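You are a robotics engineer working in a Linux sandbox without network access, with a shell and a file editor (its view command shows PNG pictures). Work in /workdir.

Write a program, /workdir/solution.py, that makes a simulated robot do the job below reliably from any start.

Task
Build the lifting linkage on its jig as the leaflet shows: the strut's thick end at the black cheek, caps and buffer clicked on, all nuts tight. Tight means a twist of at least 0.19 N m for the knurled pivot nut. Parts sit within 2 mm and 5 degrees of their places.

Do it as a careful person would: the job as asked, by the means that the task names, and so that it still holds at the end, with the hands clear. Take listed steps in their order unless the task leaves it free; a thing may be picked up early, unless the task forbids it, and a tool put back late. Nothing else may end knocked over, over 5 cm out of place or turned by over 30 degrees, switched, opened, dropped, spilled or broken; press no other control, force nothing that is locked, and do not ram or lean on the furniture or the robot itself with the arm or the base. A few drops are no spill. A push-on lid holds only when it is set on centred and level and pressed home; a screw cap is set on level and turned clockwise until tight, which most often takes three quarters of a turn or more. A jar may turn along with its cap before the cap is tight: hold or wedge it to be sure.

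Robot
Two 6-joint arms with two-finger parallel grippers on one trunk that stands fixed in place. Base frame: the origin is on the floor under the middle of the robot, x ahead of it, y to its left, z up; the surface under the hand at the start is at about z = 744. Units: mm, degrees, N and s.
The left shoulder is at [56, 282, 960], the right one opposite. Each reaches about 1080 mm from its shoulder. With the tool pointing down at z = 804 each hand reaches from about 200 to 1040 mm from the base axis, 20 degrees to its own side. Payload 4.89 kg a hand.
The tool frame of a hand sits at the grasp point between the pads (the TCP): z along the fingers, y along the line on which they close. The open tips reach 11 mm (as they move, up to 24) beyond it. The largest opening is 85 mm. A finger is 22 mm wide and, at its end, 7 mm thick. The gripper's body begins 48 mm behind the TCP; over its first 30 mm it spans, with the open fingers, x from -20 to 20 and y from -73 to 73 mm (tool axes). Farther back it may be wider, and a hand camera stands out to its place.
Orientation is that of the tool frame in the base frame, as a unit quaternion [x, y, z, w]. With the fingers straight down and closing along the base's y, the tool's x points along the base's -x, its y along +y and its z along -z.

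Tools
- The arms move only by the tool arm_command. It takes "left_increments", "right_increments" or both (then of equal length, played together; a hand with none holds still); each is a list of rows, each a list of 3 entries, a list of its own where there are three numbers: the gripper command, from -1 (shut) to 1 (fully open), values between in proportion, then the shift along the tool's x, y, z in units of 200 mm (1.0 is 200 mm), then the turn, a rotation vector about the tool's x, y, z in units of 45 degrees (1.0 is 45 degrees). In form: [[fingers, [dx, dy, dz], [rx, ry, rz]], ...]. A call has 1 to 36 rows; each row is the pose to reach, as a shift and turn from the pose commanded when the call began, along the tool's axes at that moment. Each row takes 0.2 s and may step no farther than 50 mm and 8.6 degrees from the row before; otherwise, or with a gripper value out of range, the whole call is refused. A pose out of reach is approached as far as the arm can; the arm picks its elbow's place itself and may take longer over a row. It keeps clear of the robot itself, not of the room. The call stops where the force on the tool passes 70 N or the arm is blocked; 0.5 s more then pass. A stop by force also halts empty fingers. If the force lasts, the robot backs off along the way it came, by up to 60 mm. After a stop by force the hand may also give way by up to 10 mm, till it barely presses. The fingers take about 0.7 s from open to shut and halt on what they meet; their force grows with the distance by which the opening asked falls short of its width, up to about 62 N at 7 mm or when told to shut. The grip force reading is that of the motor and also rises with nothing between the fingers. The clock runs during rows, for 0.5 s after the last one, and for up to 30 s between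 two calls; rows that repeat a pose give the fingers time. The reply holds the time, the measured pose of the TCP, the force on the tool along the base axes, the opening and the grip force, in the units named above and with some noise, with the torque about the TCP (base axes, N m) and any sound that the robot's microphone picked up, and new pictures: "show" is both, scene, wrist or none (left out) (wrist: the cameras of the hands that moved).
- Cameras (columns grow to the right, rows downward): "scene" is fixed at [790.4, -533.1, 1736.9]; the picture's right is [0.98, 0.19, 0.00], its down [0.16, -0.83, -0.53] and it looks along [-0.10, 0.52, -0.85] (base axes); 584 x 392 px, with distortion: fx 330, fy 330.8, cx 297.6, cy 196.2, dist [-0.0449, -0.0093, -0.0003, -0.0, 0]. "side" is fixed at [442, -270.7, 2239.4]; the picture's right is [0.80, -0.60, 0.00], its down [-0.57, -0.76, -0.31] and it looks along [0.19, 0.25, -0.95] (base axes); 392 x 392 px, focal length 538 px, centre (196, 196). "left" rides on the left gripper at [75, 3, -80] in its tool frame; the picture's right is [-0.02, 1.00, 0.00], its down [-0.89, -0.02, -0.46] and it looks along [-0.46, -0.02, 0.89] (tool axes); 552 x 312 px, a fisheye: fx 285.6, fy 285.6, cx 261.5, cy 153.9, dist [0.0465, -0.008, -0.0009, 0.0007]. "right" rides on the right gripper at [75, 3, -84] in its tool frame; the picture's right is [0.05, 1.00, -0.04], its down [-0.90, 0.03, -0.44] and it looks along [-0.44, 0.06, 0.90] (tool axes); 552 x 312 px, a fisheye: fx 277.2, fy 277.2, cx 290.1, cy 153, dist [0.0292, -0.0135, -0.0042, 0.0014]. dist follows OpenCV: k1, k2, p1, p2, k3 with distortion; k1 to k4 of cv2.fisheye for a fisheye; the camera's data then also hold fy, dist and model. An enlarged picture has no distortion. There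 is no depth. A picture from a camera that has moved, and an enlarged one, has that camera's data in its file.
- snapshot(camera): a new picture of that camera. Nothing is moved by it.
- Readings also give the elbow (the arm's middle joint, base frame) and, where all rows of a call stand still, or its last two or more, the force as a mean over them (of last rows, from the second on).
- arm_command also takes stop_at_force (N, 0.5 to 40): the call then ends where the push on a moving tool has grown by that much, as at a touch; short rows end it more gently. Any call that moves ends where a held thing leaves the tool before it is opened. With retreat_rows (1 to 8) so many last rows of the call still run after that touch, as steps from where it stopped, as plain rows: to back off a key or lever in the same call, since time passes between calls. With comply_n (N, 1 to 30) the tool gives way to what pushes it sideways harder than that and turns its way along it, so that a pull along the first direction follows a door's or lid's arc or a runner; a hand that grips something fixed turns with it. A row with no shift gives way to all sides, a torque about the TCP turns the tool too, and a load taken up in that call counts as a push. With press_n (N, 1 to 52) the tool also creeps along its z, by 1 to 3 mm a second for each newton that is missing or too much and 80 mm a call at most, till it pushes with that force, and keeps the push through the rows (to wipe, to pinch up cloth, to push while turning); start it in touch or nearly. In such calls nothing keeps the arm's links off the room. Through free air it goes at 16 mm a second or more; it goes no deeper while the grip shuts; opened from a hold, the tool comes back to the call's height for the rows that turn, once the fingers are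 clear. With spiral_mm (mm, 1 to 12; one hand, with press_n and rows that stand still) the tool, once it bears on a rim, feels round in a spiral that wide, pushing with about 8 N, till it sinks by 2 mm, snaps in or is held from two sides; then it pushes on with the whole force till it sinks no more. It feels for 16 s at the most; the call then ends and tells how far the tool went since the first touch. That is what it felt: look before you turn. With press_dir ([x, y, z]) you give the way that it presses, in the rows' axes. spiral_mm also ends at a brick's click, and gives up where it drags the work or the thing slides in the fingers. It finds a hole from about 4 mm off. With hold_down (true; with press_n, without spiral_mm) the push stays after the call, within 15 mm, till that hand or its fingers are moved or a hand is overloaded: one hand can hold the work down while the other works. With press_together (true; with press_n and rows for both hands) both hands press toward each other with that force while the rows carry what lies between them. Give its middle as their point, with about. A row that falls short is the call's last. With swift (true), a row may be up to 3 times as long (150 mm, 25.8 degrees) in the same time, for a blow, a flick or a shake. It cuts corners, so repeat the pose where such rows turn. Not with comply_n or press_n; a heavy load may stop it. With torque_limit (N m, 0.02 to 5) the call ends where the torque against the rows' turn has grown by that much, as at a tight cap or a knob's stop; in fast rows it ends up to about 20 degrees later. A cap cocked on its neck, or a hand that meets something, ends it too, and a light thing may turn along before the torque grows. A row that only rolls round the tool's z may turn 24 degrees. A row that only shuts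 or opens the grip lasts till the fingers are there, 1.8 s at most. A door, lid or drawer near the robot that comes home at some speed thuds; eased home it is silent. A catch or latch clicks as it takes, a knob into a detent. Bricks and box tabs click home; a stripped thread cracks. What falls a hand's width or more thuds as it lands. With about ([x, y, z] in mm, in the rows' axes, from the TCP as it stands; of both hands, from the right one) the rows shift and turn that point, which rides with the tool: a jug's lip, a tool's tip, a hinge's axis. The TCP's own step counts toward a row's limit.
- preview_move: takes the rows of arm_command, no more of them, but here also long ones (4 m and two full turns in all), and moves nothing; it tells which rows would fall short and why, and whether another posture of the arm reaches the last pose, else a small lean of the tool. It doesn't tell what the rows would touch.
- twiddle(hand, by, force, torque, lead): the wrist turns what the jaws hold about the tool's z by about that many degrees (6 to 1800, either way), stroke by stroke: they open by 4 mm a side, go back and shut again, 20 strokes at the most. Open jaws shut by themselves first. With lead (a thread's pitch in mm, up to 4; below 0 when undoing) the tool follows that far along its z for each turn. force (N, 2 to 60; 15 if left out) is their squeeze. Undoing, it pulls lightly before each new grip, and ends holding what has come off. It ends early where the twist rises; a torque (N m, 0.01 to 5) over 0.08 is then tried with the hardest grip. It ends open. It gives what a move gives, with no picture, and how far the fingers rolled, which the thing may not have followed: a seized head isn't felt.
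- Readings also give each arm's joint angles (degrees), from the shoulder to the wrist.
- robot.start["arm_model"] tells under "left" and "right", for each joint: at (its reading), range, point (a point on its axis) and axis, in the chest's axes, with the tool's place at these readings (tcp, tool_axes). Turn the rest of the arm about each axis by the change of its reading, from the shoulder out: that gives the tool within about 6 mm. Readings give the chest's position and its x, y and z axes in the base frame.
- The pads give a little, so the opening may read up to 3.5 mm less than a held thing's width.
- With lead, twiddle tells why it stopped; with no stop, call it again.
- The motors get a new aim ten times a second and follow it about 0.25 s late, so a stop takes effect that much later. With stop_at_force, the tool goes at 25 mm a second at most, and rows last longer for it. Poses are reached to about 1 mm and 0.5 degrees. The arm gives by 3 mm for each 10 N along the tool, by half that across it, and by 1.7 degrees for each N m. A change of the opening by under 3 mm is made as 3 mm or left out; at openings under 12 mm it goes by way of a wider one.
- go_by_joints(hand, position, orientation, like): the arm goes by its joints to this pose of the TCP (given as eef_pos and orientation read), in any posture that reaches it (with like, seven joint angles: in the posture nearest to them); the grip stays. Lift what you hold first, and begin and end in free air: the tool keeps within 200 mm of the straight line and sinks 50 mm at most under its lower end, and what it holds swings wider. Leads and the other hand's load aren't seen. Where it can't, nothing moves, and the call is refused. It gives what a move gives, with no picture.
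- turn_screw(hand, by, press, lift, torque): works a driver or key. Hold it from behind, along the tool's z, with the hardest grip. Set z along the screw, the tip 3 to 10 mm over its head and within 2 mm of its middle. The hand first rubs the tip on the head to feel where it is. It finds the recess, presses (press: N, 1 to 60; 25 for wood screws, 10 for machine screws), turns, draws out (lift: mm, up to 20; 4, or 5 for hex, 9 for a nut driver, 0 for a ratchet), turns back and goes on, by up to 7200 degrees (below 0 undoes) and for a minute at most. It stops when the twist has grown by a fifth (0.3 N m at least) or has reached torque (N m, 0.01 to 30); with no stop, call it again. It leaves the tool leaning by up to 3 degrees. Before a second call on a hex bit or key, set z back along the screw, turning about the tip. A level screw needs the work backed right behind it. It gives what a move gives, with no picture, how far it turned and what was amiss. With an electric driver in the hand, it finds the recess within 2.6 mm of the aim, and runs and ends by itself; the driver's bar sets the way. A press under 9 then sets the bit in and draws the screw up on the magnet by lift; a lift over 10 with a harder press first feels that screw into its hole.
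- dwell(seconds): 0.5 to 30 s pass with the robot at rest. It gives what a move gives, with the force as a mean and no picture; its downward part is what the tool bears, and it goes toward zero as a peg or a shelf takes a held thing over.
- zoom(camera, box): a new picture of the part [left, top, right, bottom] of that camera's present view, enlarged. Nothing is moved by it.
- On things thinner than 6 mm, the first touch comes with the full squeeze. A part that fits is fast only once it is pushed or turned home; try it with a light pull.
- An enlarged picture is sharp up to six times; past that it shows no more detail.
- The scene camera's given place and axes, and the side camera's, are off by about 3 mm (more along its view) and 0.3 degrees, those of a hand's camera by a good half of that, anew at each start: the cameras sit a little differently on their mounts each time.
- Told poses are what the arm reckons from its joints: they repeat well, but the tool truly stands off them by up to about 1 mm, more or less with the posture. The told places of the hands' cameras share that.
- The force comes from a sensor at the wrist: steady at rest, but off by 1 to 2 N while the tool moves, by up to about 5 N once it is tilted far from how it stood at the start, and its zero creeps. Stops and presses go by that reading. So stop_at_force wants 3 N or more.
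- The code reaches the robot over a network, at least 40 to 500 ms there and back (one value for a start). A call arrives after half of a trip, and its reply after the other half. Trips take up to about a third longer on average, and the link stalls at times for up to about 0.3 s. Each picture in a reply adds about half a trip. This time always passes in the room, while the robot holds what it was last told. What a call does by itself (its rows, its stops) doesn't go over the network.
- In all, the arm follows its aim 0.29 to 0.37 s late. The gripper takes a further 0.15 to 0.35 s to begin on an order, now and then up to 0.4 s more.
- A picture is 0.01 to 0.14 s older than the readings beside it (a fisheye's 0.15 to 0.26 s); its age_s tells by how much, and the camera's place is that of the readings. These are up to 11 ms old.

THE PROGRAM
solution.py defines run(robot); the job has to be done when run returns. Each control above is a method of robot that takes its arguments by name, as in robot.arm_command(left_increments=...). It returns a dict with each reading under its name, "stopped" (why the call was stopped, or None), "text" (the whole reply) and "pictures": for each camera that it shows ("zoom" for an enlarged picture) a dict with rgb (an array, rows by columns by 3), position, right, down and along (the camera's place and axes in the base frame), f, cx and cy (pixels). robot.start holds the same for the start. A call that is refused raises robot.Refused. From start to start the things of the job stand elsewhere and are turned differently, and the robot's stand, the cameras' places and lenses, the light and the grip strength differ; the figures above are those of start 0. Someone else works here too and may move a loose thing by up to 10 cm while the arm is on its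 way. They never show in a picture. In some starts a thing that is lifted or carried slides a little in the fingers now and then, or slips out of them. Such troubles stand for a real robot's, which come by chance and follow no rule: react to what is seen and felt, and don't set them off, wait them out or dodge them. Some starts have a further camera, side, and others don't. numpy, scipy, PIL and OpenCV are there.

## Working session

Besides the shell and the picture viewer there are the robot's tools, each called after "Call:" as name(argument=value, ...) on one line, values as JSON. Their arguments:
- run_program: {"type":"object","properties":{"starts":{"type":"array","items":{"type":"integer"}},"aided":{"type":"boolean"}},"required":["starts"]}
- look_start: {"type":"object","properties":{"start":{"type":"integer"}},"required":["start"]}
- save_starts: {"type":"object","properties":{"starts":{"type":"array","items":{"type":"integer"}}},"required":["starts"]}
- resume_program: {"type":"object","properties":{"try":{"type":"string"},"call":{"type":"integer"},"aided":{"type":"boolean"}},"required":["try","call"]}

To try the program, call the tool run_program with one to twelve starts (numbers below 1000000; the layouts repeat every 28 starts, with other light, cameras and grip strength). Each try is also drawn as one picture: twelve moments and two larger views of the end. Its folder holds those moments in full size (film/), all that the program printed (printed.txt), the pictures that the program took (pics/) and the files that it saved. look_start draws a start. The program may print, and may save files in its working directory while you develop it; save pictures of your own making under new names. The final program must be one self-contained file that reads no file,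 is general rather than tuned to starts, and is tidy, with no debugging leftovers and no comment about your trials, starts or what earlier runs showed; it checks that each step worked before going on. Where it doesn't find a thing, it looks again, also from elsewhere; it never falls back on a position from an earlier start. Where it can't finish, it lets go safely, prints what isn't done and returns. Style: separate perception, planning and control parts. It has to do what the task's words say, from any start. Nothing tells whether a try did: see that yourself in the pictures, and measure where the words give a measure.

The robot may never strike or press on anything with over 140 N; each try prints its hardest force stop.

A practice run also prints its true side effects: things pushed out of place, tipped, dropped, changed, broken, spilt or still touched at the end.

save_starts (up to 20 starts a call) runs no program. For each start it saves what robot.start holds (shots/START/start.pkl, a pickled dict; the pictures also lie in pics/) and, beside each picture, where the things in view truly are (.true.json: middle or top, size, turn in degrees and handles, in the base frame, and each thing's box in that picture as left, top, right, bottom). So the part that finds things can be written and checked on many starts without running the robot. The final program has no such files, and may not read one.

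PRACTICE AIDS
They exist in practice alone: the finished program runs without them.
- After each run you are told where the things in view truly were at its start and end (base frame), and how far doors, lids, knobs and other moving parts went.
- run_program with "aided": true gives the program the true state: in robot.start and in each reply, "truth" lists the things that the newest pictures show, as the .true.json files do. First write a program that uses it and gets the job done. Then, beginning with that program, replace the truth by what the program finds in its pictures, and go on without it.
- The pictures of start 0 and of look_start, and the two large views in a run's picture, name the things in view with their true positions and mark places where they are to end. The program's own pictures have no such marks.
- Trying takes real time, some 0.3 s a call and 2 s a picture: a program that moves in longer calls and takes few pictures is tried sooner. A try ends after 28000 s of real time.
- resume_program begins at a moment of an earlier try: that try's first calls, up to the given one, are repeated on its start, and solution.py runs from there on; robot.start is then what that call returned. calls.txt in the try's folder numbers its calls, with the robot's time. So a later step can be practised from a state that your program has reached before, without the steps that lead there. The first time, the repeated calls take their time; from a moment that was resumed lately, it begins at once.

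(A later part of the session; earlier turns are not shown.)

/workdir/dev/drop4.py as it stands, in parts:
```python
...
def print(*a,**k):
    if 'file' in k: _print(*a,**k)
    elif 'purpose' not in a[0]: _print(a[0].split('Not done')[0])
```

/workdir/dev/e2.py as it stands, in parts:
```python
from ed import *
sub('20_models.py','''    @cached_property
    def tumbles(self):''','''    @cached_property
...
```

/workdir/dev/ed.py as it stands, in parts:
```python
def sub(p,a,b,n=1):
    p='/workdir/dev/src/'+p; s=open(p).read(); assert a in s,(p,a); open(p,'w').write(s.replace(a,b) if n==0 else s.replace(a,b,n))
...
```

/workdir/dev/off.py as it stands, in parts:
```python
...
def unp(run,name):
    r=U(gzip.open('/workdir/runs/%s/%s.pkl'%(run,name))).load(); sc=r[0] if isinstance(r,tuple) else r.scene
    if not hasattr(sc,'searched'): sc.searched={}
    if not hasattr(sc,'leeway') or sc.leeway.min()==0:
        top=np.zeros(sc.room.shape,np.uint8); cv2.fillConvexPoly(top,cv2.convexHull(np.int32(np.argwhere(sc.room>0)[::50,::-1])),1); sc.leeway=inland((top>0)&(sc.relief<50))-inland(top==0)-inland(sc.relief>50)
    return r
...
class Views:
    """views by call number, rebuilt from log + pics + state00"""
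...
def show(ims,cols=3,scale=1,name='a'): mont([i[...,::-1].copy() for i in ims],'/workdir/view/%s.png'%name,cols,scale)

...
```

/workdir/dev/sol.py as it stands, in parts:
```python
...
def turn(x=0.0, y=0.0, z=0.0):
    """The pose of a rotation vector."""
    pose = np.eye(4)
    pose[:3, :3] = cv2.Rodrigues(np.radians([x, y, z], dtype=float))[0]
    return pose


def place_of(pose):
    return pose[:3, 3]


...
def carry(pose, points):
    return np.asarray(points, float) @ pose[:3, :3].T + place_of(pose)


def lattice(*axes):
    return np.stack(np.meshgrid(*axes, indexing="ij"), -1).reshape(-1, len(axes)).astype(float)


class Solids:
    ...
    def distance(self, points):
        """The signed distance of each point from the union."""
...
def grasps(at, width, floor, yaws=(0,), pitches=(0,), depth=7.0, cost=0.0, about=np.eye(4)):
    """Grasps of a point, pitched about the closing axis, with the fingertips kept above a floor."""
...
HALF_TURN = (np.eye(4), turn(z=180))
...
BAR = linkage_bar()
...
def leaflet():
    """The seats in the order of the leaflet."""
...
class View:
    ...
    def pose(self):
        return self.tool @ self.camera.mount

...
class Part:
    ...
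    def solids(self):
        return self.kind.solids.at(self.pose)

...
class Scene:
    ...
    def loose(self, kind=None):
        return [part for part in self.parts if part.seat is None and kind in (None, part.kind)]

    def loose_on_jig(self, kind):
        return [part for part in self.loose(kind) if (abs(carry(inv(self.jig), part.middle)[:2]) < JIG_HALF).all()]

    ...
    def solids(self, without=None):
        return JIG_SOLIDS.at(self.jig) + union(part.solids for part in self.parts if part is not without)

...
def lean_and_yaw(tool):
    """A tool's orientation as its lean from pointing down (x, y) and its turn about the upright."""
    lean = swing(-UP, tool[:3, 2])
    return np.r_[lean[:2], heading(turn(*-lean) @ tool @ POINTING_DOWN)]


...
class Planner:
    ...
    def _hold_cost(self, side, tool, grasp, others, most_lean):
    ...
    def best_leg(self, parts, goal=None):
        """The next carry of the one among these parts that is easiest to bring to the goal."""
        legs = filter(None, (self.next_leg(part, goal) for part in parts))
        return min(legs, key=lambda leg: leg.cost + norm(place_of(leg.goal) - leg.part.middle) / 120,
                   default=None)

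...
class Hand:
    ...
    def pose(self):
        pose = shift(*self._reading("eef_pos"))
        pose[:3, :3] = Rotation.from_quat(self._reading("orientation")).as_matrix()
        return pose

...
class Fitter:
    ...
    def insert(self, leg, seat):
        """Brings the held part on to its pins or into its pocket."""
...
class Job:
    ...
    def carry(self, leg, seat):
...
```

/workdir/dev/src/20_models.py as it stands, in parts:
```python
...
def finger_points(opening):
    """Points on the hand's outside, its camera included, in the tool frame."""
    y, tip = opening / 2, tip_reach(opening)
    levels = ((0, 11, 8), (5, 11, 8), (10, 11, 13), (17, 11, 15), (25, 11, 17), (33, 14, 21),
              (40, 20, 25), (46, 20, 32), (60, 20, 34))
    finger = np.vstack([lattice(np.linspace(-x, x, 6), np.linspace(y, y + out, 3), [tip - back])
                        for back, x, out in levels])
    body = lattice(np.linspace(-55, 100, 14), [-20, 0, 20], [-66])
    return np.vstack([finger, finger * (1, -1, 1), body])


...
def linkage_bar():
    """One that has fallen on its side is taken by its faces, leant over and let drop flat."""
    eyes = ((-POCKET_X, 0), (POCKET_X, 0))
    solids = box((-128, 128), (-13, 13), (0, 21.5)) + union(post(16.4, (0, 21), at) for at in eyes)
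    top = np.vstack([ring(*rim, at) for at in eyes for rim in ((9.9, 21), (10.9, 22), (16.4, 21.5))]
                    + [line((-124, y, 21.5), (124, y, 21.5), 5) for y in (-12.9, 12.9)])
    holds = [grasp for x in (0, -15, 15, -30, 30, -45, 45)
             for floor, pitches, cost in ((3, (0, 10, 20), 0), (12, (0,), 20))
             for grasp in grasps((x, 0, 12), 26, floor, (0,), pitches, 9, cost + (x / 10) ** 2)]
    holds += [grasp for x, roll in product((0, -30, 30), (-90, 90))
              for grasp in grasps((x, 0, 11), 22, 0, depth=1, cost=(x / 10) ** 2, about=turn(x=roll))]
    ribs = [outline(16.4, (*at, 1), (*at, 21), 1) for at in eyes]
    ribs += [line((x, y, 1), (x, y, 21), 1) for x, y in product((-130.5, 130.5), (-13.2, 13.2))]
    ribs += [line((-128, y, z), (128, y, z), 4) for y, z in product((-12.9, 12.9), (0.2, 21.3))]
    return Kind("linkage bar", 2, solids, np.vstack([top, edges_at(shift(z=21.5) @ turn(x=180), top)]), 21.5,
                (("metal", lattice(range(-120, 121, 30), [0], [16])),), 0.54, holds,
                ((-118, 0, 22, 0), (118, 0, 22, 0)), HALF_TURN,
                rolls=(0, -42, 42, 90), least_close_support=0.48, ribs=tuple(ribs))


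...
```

View /workdir/view/a.png

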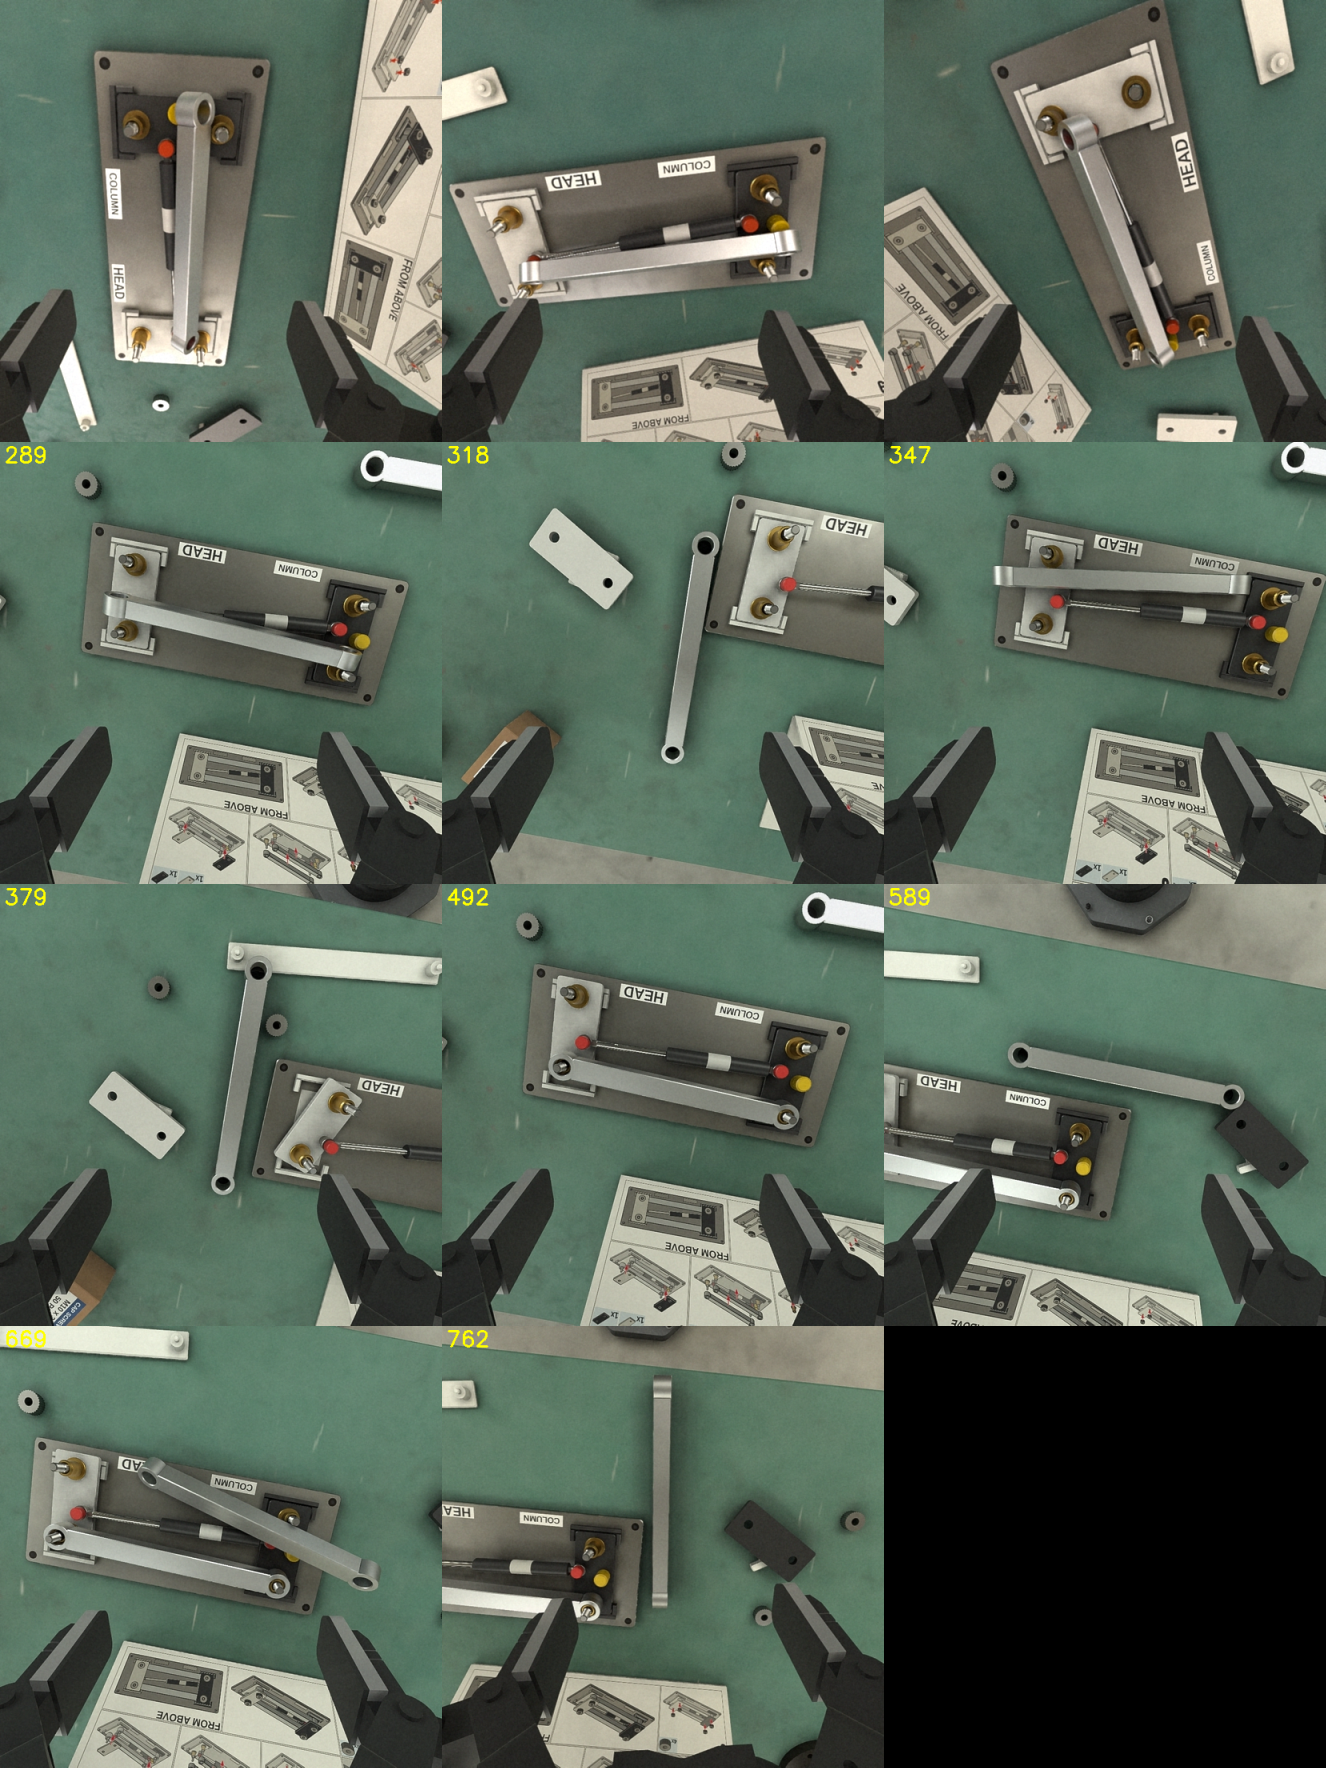

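```bash
cd /workdir && sed -n 481,506p runs/055_start15/log.txt | cut -c1-330; cat dev/src/50_control.py dev/src/40_reach.py
```

```text
 LEG right linkage bar stop cost 74.9 w 22 [ 742. -279.  771.] [-1. -0. 89.] -> [ 705.9 -484.3  753.2] [-47.   8. -10.]
  #354 arm r rows 6  t 635.6 r8 p [751.1, -369.1, 965.8] F [0.3, 0.8, -0.6] M [-0.13, 0.05, -0.03] o 85.3 0.1 
   F178 locate sup 0.62 n 513 [ 0.05  0.24 -0.49] [ 0.22  0.79 -0.09]
   F179 locate sup 0.62 n 508 [-0.   -0.06  0.03] [ 0.  0. -0.]
  #357 arm r rows 8  t 639.2 r2 p [753.5, -278.8, 857.4] F [0.0, 0.5, -0.2] M [-0.08, -0.01, 0.0] o 29.1 0.1 
   F180 locate sup 0.67 n 851 [ 0.06  1.97 -0.48] [-0.47  0.07 -0.01]
   F181 locate sup 0.83 n 219 [ 0.01  0.09 -0.19] [-0.  0.  0.]
  #360 arm r rows 5  t 641.5 r1 p [754.3, -276.3, 815.6] F [0.8, 0.8, -0.1] M [-0.12, 0.11, 0.02] o 29.1 0.1 
   F182 locate sup 0.69 n 1050 [ 0.05  1.15 -0.2 ] [-0.27  0.15  0.  ]
   F183 locate sup 0.79 n 195 [0.12 0.   0.3 ] [ 0. -0. -0.]
  #363 arm r rows 6 {'stop_at_force': 6.0} t 643.9 r1 p [754.0, -275.5, 792.6] F [0.6, 0.9, 0.0] M [-0.13, 0.09, 0.03] o 29.1 0.1 
  #364 arm r rows 2  t 645.4 r2 p [753.7, -275.5, 792.7] F [-1.2, 1.0, 0.6] M [-0.12, 0.08, 0.0] o 22.1 38.0 
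   F184 check_hold sup 0.71 n 126 [-0.   -0.29 -0.  ] [ 0.    0.5  -0.17]
  #366 arm r rows 5  t 647.3 r2 p [753.5, -275.6, 817.0] F [-0.1, 0.3, -5.4] M [-0.04, -0.01, 0.0] o 22.1 38.3 
   F185 check_hold sup 0.79 n 128 [-0.01 -0.09 -0.  ] [ 0.05 -0.14  0.09]
  #368 arm r rows 24  t 653.0 r5 p [707.3, -474.2, 817.8] F [-0.6, 2.9, -4.9] M [-0.15, -0.1, 0.1] o 22.1 38.2 
   F186 check_hold sup 0.71 n 127 [0.   0.13 0.  ] [-0.01  0.33 -0.12]
  #370 arm r rows 11 {'stop_at_force': 5.0} t 656.2 r3 p [707.6, -473.8, 780.2] F [-0.3, 2.8, -4.2] M [-0.1, 0.18, -0.1] o 22.1 38.0 stopped in row 11 (right hand): the force on the tool changed by as much as was asked; the commanded pose now lies on the row's line, as far along as the tool got
  #371 arm r rows 2  t 657.7 r2 p [707.5, -473.6, 780.2] F [0.3, 3.5, -1.3] M [-0.16, 0.02, 0.06] o 28.9 0.8 
  #372 arm r rows 5  t 659.4 r4 p [710.4, -455.3, 803.3] F [-6.1, -16.5, -0.2] M [-0.21, -0.04, 0.35] o 26.8 0.0 heard: pop
  #373 arm r rows 3  t 660.7 r4 p [714.0, -440.5, 804.6] F [-0.5, 1.7, -0.1] M [-0.19, -0.03, 0.08] o 28.3 0.0 
TROUBLE Trouble ('the right arm was stopped (fell short)',)
  #374 arm r rows 13  t 664.0 r3 p [614.0, -561.5, 1042.6] F [0.9, 0.4, -0.3] M [-0.07, 0.15, 0.02] o 85.3 0.0 
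  #376 arm r rows 8  t 666.5 r1 p [614.4, -421.7, 1042.0] F [0.9, -0.6, -0.3] M [0.07, 0.15, -0.01] o 85.3 0.1 
  #378 arm r rows 8  t 668.9 r1 p [724.9, -491.2, 1042.3] F [0.4, 0.3, -0.6] M [-0.06, 0.07, 0.03] o 85.3 0.0 
   SUSPECTS 379
# ======================================================================================
# Control
# ======================================================================================

class Trouble(Exception):
    """A step did not go as planned."""


class Hand:
    """One arm with its gripper and its camera."""

    def __init__(self, robot, side):
        self.robot, self.side = robot, side
        self.sign = 1 if side == "left" else -1
        self.reach = Reach(robot.start, side)
        self.reply = robot.snapshot(camera=side) | robot.start
        self.camera = HandCamera(self.reply["pictures"][side], self.pose)
        self.asked_opening = FULL_OPENING
        self.heard_snap = False         # of a part that clicked on, and has not popped off since

    def _reading(self, name):
        return self.reply[f"{self.side}_{name}"]

    @property
    def pose(self):
        pose = shift(*self._reading("eef_pos"))
        pose[:3, :3] = Rotation.from_quat(self._reading("orientation")).as_matrix()
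        return pose

    @property
    def opening(self):
        return float(self._reading("opening"))

    @property
    def squeeze(self):
        return float(self._reading("gripper_force"))

    def twist_about(self, point):
        """The torque on the tool, in N m, about the upright through this point."""
        lever = (place_of(self.pose) - point) / 1000
        return (self._reading("wrist_torque") + np.cross(lever, self._reading("contact_force")))[2]

    def play(self, poses, origin=None, **options):
        """Plays these poses as rows from the present pose; returns why the call stopped, if it did."""
        fingers = float(np.clip(2 * self.asked_opening / FULL_OPENING - 1, -1, 1))
        steps = [inv(self.pose if origin is None else origin) @ pose for pose in poses]
        rows = [[fingers, (place_of(s) / 200).round(7).tolist(), (turn_of(s) / 45).round(7).tolist()]
                for s in steps]
        try:
            self.reply = self.robot.arm_command(**{f"{self.side}_increments": rows}, **options)
        except self.robot.Refused as refusal:
            raise Trouble(f"the {self.side} arm refused to move ({refusal})") from refusal
        sounds = self.reply["text"].partition("heard:")[2].partition("\n")[0]
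        self.heard_snap = (self.heard_snap or "snap" in sounds) and "pop" not in sounds
        return self.reply["stopped"]

    def move(self, *goals, stride=42.0, rest=0, **options):
        """Goes through the goals by straight lines, so many mm a row, and rests for some rows."""
        path = [self.reach.drawn_in(pose) for pose in path_through((self.pose, *goals), stride)]
        path += path[-1:] * rest
        for rows in np.array_split(path, -(-len(path) // 36)):
            stopped = self.play(rows, **options)
            if stopped:
                return stopped
            if not options and norm(place_of(self.pose) - place_of(rows[-1])) > 6:
                return "fell short"
        return None

    def go(self, *goals, stride=42.0):
        """A move through free air."""
        stopped = self.move(*goals, stride=stride, rest=2)
        if stopped == "fell short" and norm(place_of(self.pose) - place_of(goals[-1])) < 30:
            stopped = self.move(goals[-1], rest=2)
        if stopped:
            raise Trouble(f"the {self.side} arm was stopped ({stopped.partition(';')[0]})")

    def settle(self, goal):
        """Goes to a pose nearby, as exactly as the arm can."""
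        for _ in range(3):
            self.go(goal, stride=15)
            if norm((place_of(self.pose) - place_of(goal))[:2]) < 0.35:
                break

    def feel(self, goal, force):
        """Goes slowly toward the goal; tells whether it met something."""
        return bool(self.move(goal, stride=4, stop_at_force=force))

    def press(self, force, rows=4, **options):
        """Bears straight down with this force."""
        self.play([self.pose] * rows, press_n=force, press_dir=(-self.pose[2, :3]).tolist(), **options)

    def push_home(self, force, height, till_snap=False):
        """Presses till the tool is down at this height or sinks no more, and eases off again."""
        for _ in range(4):
            before = self.pose[2, 3]
            self.press(force, 6 + int(min(max(before - height, 0), 20) / 2))
            if self.pose[2, 3] < height + 0.5 or self.pose[2, 3] > before - 0.3:
                break
        for _ in range(10 if force == FIRM else 0):
            is_home = self.heard_snap if till_snap else self.pose[2, 3] < height + 0.8
            if is_home or norm(self._reading("contact_force")) > FIRM + 7:
                break
            self.straighten_push()
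        self.press(2)

    def straighten_push(self):
        """Gives way to the side force that comes with a push, and bears down a little harder."""
        aside = np.multiply(self._reading("contact_force"), (0.2, 0.2, 0))
        self.play([moved(self.pose, aside - 2 * UP)] * 3)

    def set_fingers(self, opening):
        self.asked_opening = opening
        self.play([self.pose] * 2)

    def look(self, points):
        """An enlarged picture of these points of the base frame."""
        area = self.camera.box_around(carry(inv(self.pose), points))
        picture = self.robot.zoom(camera=self.side, box=area)["pictures"]["zoom"]
        return View(picture, self.camera, self.opening)

    def look_ahead(self):
        """A picture of all that lies before the camera."""
        rays = [(-62, 0, 100), (62, 0, 100), (0, -70, 100), (0, 70, 100)]
        return self.look(carry(self.pose @ self.camera.mount, rays))

    def look_over(self, points):
        """Pictures of those of the points that are in view; a long thing is taken in halves."""
        local = carry(inv(self.pose @ self.camera.mount), points)
        points = points[(abs(local[:, :2]) < local[:, 2:] * (0.7, 0.62)).all(1)]
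        if len(points) < 4:
            return []
        along = carry(inv(self.pose), points)[:, 0]
        if np.ptp(along) < 190:
            return [self.look(points)]
        return [self.look(points[abs(along - end) < 110]) for end in (along.min(), along.max())]
# ======================================================================================
# Planning
# ======================================================================================

def tool_pose(place, yaw=0.0, pitch=0.0):
    """Fingers down and the camera toward the robot; then turned upright, and about the closing axis."""
    return shift(*place) @ turn(z=yaw) @ POINTING_DOWN @ turn(y=pitch)


def lean_and_yaw(tool):
    """A tool's orientation as its lean from pointing down (x, y) and its turn about the upright."""
    lean = swing(-UP, tool[:3, 2])
    return np.r_[lean[:2], heading(turn(*-lean) @ tool @ POINTING_DOWN)]


def backed_off(tool, distance):
    """The tool moved as nearly upward as it can be while a part stays between its pads."""
    way = UP - tool[2, 1] * tool[:3, 1]
    return moved(tool, distance * way / norm(way))


def hovering(tool):
    """The pose from which the hand has its first close look at what it is to take."""
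    return raised(backed_off(tool, 22), 43)


def slides(lengths):
    """Level shifts of these lengths, all round."""
    return [carry(turn(z=angle), (length, 0, 0)) for length in lengths for angle in range(0, 360, 20)]


def between(start, end, share):
    """The tool pose at this share of a straight way that never winds the wrist round its back."""
    first, last = (np.r_[place_of(pose), lean_and_yaw(pose)] for pose in (start, end))
    x, y, z, *lean, yaw = first + share * (last - first)
    return moved(tool_pose((x, y, z), yaw), turned=(*lean, 0))


def path_through(poses, stride):
    """Tool poses along straight lines, at most so many mm and 8 degrees apart."""
    path = []
    for start, end in zip(poses, poses[1:]):
        *lean, yaw = lean_and_yaw(end) - lean_and_yaw(start)
        count = max(norm(place_of(end) - place_of(start)) / stride, (norm(lean) + abs(yaw)) / 8, 1)
        path += [between(start, end, share) for share in np.linspace(0, 1, int(np.ceil(count)) + 1)[1:]]
    return path


class Reach:
    """What one arm can reach with its elbow up and its wrist unwound."""

    def __init__(self, start, side):
        model = start["arm_model"][side]
        chest = shift(*start["chest position"])
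        chest[:3, :3] = np.transpose(start["chest axes"])
        self.base, shoulder, _, elbow, forearm_end, wrist, flange = carry(chest, model["point"])
        across = chest[:3, :3] @ model["axis"][1]
        down = chest[:3, :3] @ model["axis"][6]
        self.length = sum(norm(np.cross(link, across))
                          for link in (elbow - shoulder, forearm_end - elbow))
        self.offset = (wrist - self.base) @ across
        self.neck = norm(np.cross(flange - wrist, down))
        self.hand = abs((carry(chest, model["tcp"]) - wrist) @ down)

    def viewpoints(self, mount, point, distance, yaw, most_pitch=0):
        """Tool poses within reach whose camera looks at this point from so far, the most upright first."""
        tools = [tool_pose((0, 0, 0), yaw, pitch) for pitch in range(most_pitch, -40, -3)]
        tools = [moved(tool, point - carry(tool @ mount, (0, 0, distance))) for tool in tools]
        return [tool for tool in tools if self.spare(tool) > 15]

    def drawn_in(self, tool):
        """This pose, brought as much nearer to the shoulder as it takes to reach it."""
        inward = (self.base - place_of(tool)) * (1, 1, 0)
        nearer = (moved(tool, distance * inward / norm(inward)) for distance in range(0, 150, 2))
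        return next((pose for pose in nearer if self.spare(pose) > 1), tool)

    def spare(self, tool):
        """How much farther the arm could stretch at this pose; below zero if it is not to be had."""
        centre = place_of(tool) - self.hand * tool[:3, 2] - self.base
        distance = norm(centre[:2])
        if distance < 300:
            return -1.0
        bearing = np.arctan2(centre[1], centre[0]) - np.arcsin(self.offset / distance)
        forward = np.array([np.cos(bearing), np.sin(bearing), 0])
        neck = np.cross(tool[:3, 2], np.cross(UP, forward))
        yaw = lean_and_yaw(tool)[2]
        if abs(yaw) > 135 or abs(yaw - np.degrees(bearing)) > 155 or norm(neck) < 0.5:
            return -1.0
        wrist = centre - self.neck * neck / norm(neck)
        return self.length - np.hypot(wrist @ forward, wrist[2])
```

```bash
cd /workdir/dev && python3 - <<'E'
from off import *
W=Views('055_start15')
ims=[]
for n in range(354,380):
    if n in W.info:
        im=W[n].rgb.copy(); cv2.putText(im,str(n),(5,25),0,.9,(255,255,0),2); ims.append(im)
show(ims,4,.6)
E
```

```text
(no output)
```

View /workdir/view/a.png

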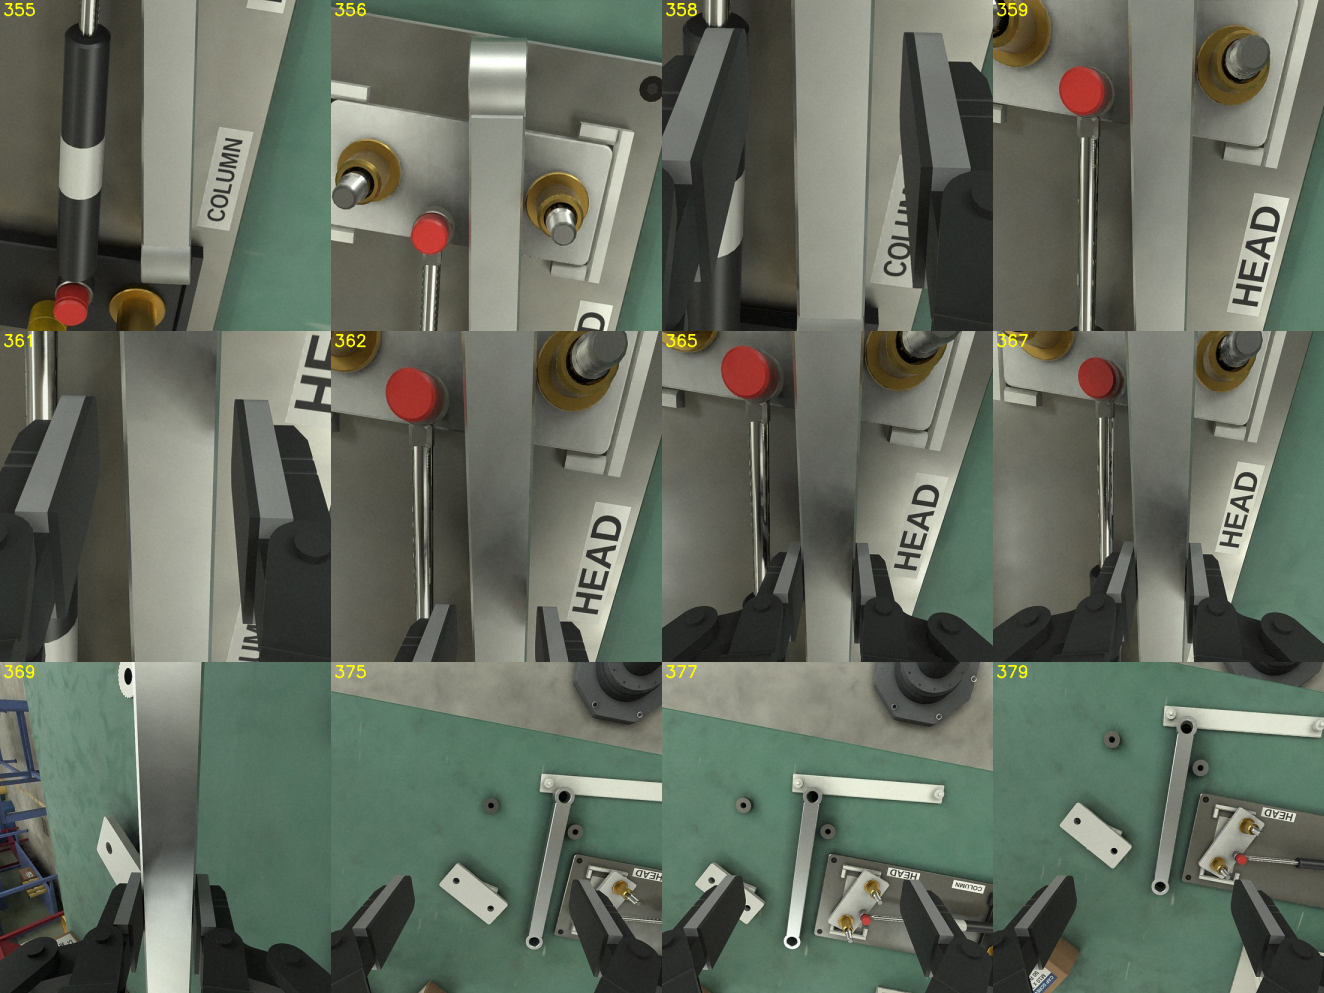

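```bash
cd /workdir/dev && ls ../runs/055_start15/adv* ../runs/055_start1/adv* | tr '\n' ' '; python3 - <<'E'
from off import *
job=unp('055_start15','adv353'); sc=job.scene; seat=job.todo[0]
part=sc.loose_on_jig(BAR)[0]; leg=job.planner.best_leg([part],sc.jig@seat.pose); tool=leg.goal@leg.grasp.tool
print(place_of(tool),lean_and_yaw(tool)); y=leg.grasp.opening/2
others=sc.solids(without=part)
print('old',others.distance(carry(tool,leg.grasp.points)).min())
for z in range(-55,-161,-15): print(z,others.distance(carry(tool,lattice(np.linspace(-20,20,5),(-y-34,y+34),[z]))).min())
job=unp('055_start1','adv349'); sc=job.scene; part=sc.loose_on_jig(BAR)[0]; print(part.pose, inv(sc.jig)@part.pose)
others=sc.solids(without=part)
for depth in (1,-2,-5,-7):
  for roll in (-90,90):
    print(depth,roll,[round(float(job.planner._hold_cost('left',part.pose@s@g.tool,g,others,52)),1) for x in (-60,-45,-30,-15,0,15,30,45,60) for g in grasps((x,0,11),22,0,depth=depth,about=turn(x=roll)) for s in HALF_TURN[:1]],[round(float(others.distance(carry(part.pose@g.tool,g.points)).min()),1) for x in (-60,-45,-30,-15,0,15,30,45,60) for g in grasps((x,0,11),22,0,depth=depth,about=turn(x=roll))])
E
```

```text
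../runs/055_start1/adv058.pkl ../runs/055_start1/adv081.pkl ../runs/055_start1/adv101.pkl ../runs/055_start1/adv127.pkl ../runs/055_start1/adv154.pkl ../runs/055_start1/adv176.pkl ../runs/055_start1/adv199.pkl ../runs/055_start1/adv222.pkl ../runs/055_start1/adv242.pkl ../runs/055_start1/adv262.pkl ../runs/055_start1/adv279.pkl ../runs/055_start1/adv297.pkl ../runs/055_start1/adv317.pkl ../runs/055_start1/adv349.pkl ../runs/055_start15/adv056.pkl ../runs/055_start15/adv077.pkl ../runs/055_start15/adv099.pkl ../runs/055_start15/adv124.pkl ../runs/055_start15/adv146.pkl ../runs/055_start15/adv167.pkl ../runs/055_start15/adv189.pkl ../runs/055_start15/adv209.pkl ../runs/055_start15/adv227.pkl ../runs/055_start15/adv248.pkl ../runs/055_start15/adv266.pkl ../runs/055_start15/adv295.pkl ../runs/055_start15/adv324.pkl ../runs/055_start15/adv353.pkl ../runs/055_start15/adv385.pkl ../runs/055_start15/adv516.pkl ../runs/055_start15/adv595.pkl ../runs/055_start15/adv687.pkl ../runs/055_start15/adv768.pkl [ 707.56 -474.48  776.9 ] [-47.3    8.14  -9.77]
old 4.9924297
-55 18.824905
-70 16.624912
-85 9.595958
-100 -0.12036133
-115 10.386012
-130 24.425873
-145 39.170162
-160 54.053436
[[ -0.18  -0.61   0.77 707.21]
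 [  0.98  -0.1    0.15 116.98]
 [ -0.01   0.78   0.62 769.13]
 [  0.     0.     0.     1.  ]] [[ -1.     0.    -0.02 -17.44]
 [ -0.02  -0.62   0.78   9.46]
 [ -0.01   0.78   0.62  24.85]
 [  0.     0.     0.     1.  ]]
1 -90 [inf, inf, inf, inf, inf, inf, inf, inf, inf] [-2.3, -2.9, -7.8, -7.8, -7.2, -7.3, -7.3, -7.0, -6.4]
1 90 [inf, inf, inf, inf, inf, inf, inf, inf, inf] [-5.0, -5.0, -8.7, -8.7, -8.2, -7.3, -6.3, -5.4, -4.4]
-2 -90 [inf, inf, inf, inf, inf, inf, inf, inf, inf] [-0.8, -2.8, -8.1, -8.6, -8.6, -8.5, -7.6, -6.7, -5.7]
-2 90 [inf, inf, inf, inf, inf, inf, inf, inf, inf] [-4.6, -4.8, -6.0, -5.9, -5.2, -4.9, -4.7, -4.7, -4.8]
-5 -90 [15.5, inf, inf, inf, inf, inf, inf, inf, inf] [2.0, -3.0, -5.1, -5.8, -6.3, -6.6, -6.6, -6.6, -6.3]
-5 90 [inf, inf, inf, inf, inf, inf, inf, inf, inf] [-4.4, -4.6, -4.8, -4.9, -5.0, -5.0, -4.9, -4.8, -5.0]
-7 -90 [15.1, inf, inf, inf, inf, inf, inf, inf, inf] [3.9, -2.3, -3.1, -3.8, -4.4, -4.9, -5.2, -5.3, -5.3]
-7 90 [inf, inf, inf, inf, inf, inf, inf, inf, inf] [-5.0, -4.8, -4.6, -4.5, -4.3, -4.2, -4.0, -3.9, -3.8]
```

```bash
cd /workdir/dev && python3 - <<'E'
from ed import *
M='20_models.py'
sub(M,'''    return np.vstack([finger, finger * (1, -1, 1), body])''','''    flanks = lattice(np.linspace(-20, 20, 5), (-y - 34, y + 34), np.r_[-130:-54:15])
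    return np.vstack([finger, finger * (1, -1, 1), body, flanks])''')
sub(M,'''    holds += [grasp for x, roll in product((0, -30, 30), (-90, 90))
              for grasp in grasps((x, 0, 11), 22, 0, depth=1, cost=(x / 10) ** 2, about=turn(x=roll))]
''','''    holds += [grasp for x, roll, (depth, cost) in product(places, (-90, 90), ((1, 0), (-5, 20)))
              for grasp in grasps((x, 0, 11), 22, 0, depth=depth, cost=cost + (x / 10) ** 2, about=turn(x=roll))]
''')
sub(M,'''    holds = [grasp for x in (0, -15, 15, -30, 30, -45, 45)
''','''    places = sorted(range(-60, 61, 15), key=abs)
    holds = [grasp for x in places
''')
E
python3 build.py; cat t29.py | head -30; cat t30.py | head -30
```

```text
from off import *
W=Views('049_start77')
ims=[W[n].rgb if hasattr(W[n],'rgb') else None for n in (87,89,92,97,99,101)]
job=unp('049_start77','state01'); sc=job.scene; pl=job.planner
p=sc.loose(HEAD_CHEEK)[0]; leg=pl.best_leg([p],sc.jig@leaflet()[1].pose)
hold=inv(leg.grasp.tool); a=raised(p.pose@leg.grasp.tool,25); b=raised(leg.goal@leg.grasp.tool,20)
path=pl.carrying_route(leg.side,a,b,p,hold)
H=sc.heights(p); im=np.dstack([np.uint8((H*4).clip(0,255))]*3).copy()
for q in path:
    pts=carry(q@hold,PLATE_RIM[:,:3])[:,:2]-sc.corner
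    cv2.polylines(im,[cv2.convexHull(np.int32(pts))],True,(255,0,0),1); print(place_of(q@hold).round(),end=' ')
x0,y0=np.int32((600,-300)-sc.corner); im=im[y0:y0+560,x0:x0+560]
ims=[cv2.resize(np.uint8(i),(420,420)) for i in ims[:5]+[im]]
show(ims,3)
from off import *
W=Views('049_start77'); FITS=pickle.load(open(W.d+'/fits.pkl','rb'))
job=unp('049_start77','state01'); sc=job.scene; pl=job.planner
p=sc.loose(HEAD_CHEEK)[0]; leg=pl.best_leg([p],sc.jig@leaflet()[1].pose)
f=job.fitters['left']; f.part=p; f.grasp=leg.grasp; f.hold=inv(leg.grasp.tool)
class H: pass
ms=Matcher.search
def srch(s,*a,**k):
    t=time.time(); r=ms(s,*a,**k); A=k['axes']; print('search %.2f'%r.support,r.seen,((place_of(r.pose)-place_of(s.guess))@A).round(1),(turn_of(r.pose@inv(s.guess))@A).round(1),'%.1fs'%(time.time()-t)); return r
Matcher.search=srch
for n,o in ((85,12),(87,12),(89,9.5),(89,9.5),(92,9.5),(92,9.5)):
    h=H(); h.pose=W[n].tool; h.opening=o; h.look_over=lambda pts:[W[n]]; f.hand=h
    try: f.check_hold()
    except Trouble as e: print(e)
    d=f.hold@leg.grasp.tool; print(n,place_of(d).round(1),turn_of(d).round(1))
```

```bash
cd /workdir/dev && mkdir -p old && cp solution_v051.py old/sol.py && cat > t37.py <<'E'
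import sys
if sys.argv[1]=='old':
    sys.path.insert(0,'/workdir/dev/old'); import sol
from off import *
for d in sorted(glob.glob('/workdir/runs/05[01]_*')+glob.glob('/workdir/runs/046_*')):
    run=d.split('/')[-1]
    for k in (0,1,2,3,5,6,10,11,12,13,14,17):
        if not os.path.exists(d+'/state%02d.pkl'%k): continue
        job=unp(run,'state%02d'%k); sc=job.scene; seat=leaflet()[k]
        leg=job.planner.best_leg(sc.loose(seat.kind),sc.jig@seat.pose)
        print(run,k,leg and (leg.side,leg.is_last,'%.1f'%leg.cost,place_of(leg.goal@leg.grasp.tool).round(),lean_and_yaw(leg.goal@leg.grasp.tool).round()+0),flush=True)
E
(timeout 560 python3 t37.py old > o0.txt 2>&1 & timeout 560 python3 t37.py new > o1.txt 2>&1; wait; wc -l o0.txt o1.txt; diff o0.txt o1.txt)
```

```text
  168 o0.txt
  168 o1.txt
  336 total
```

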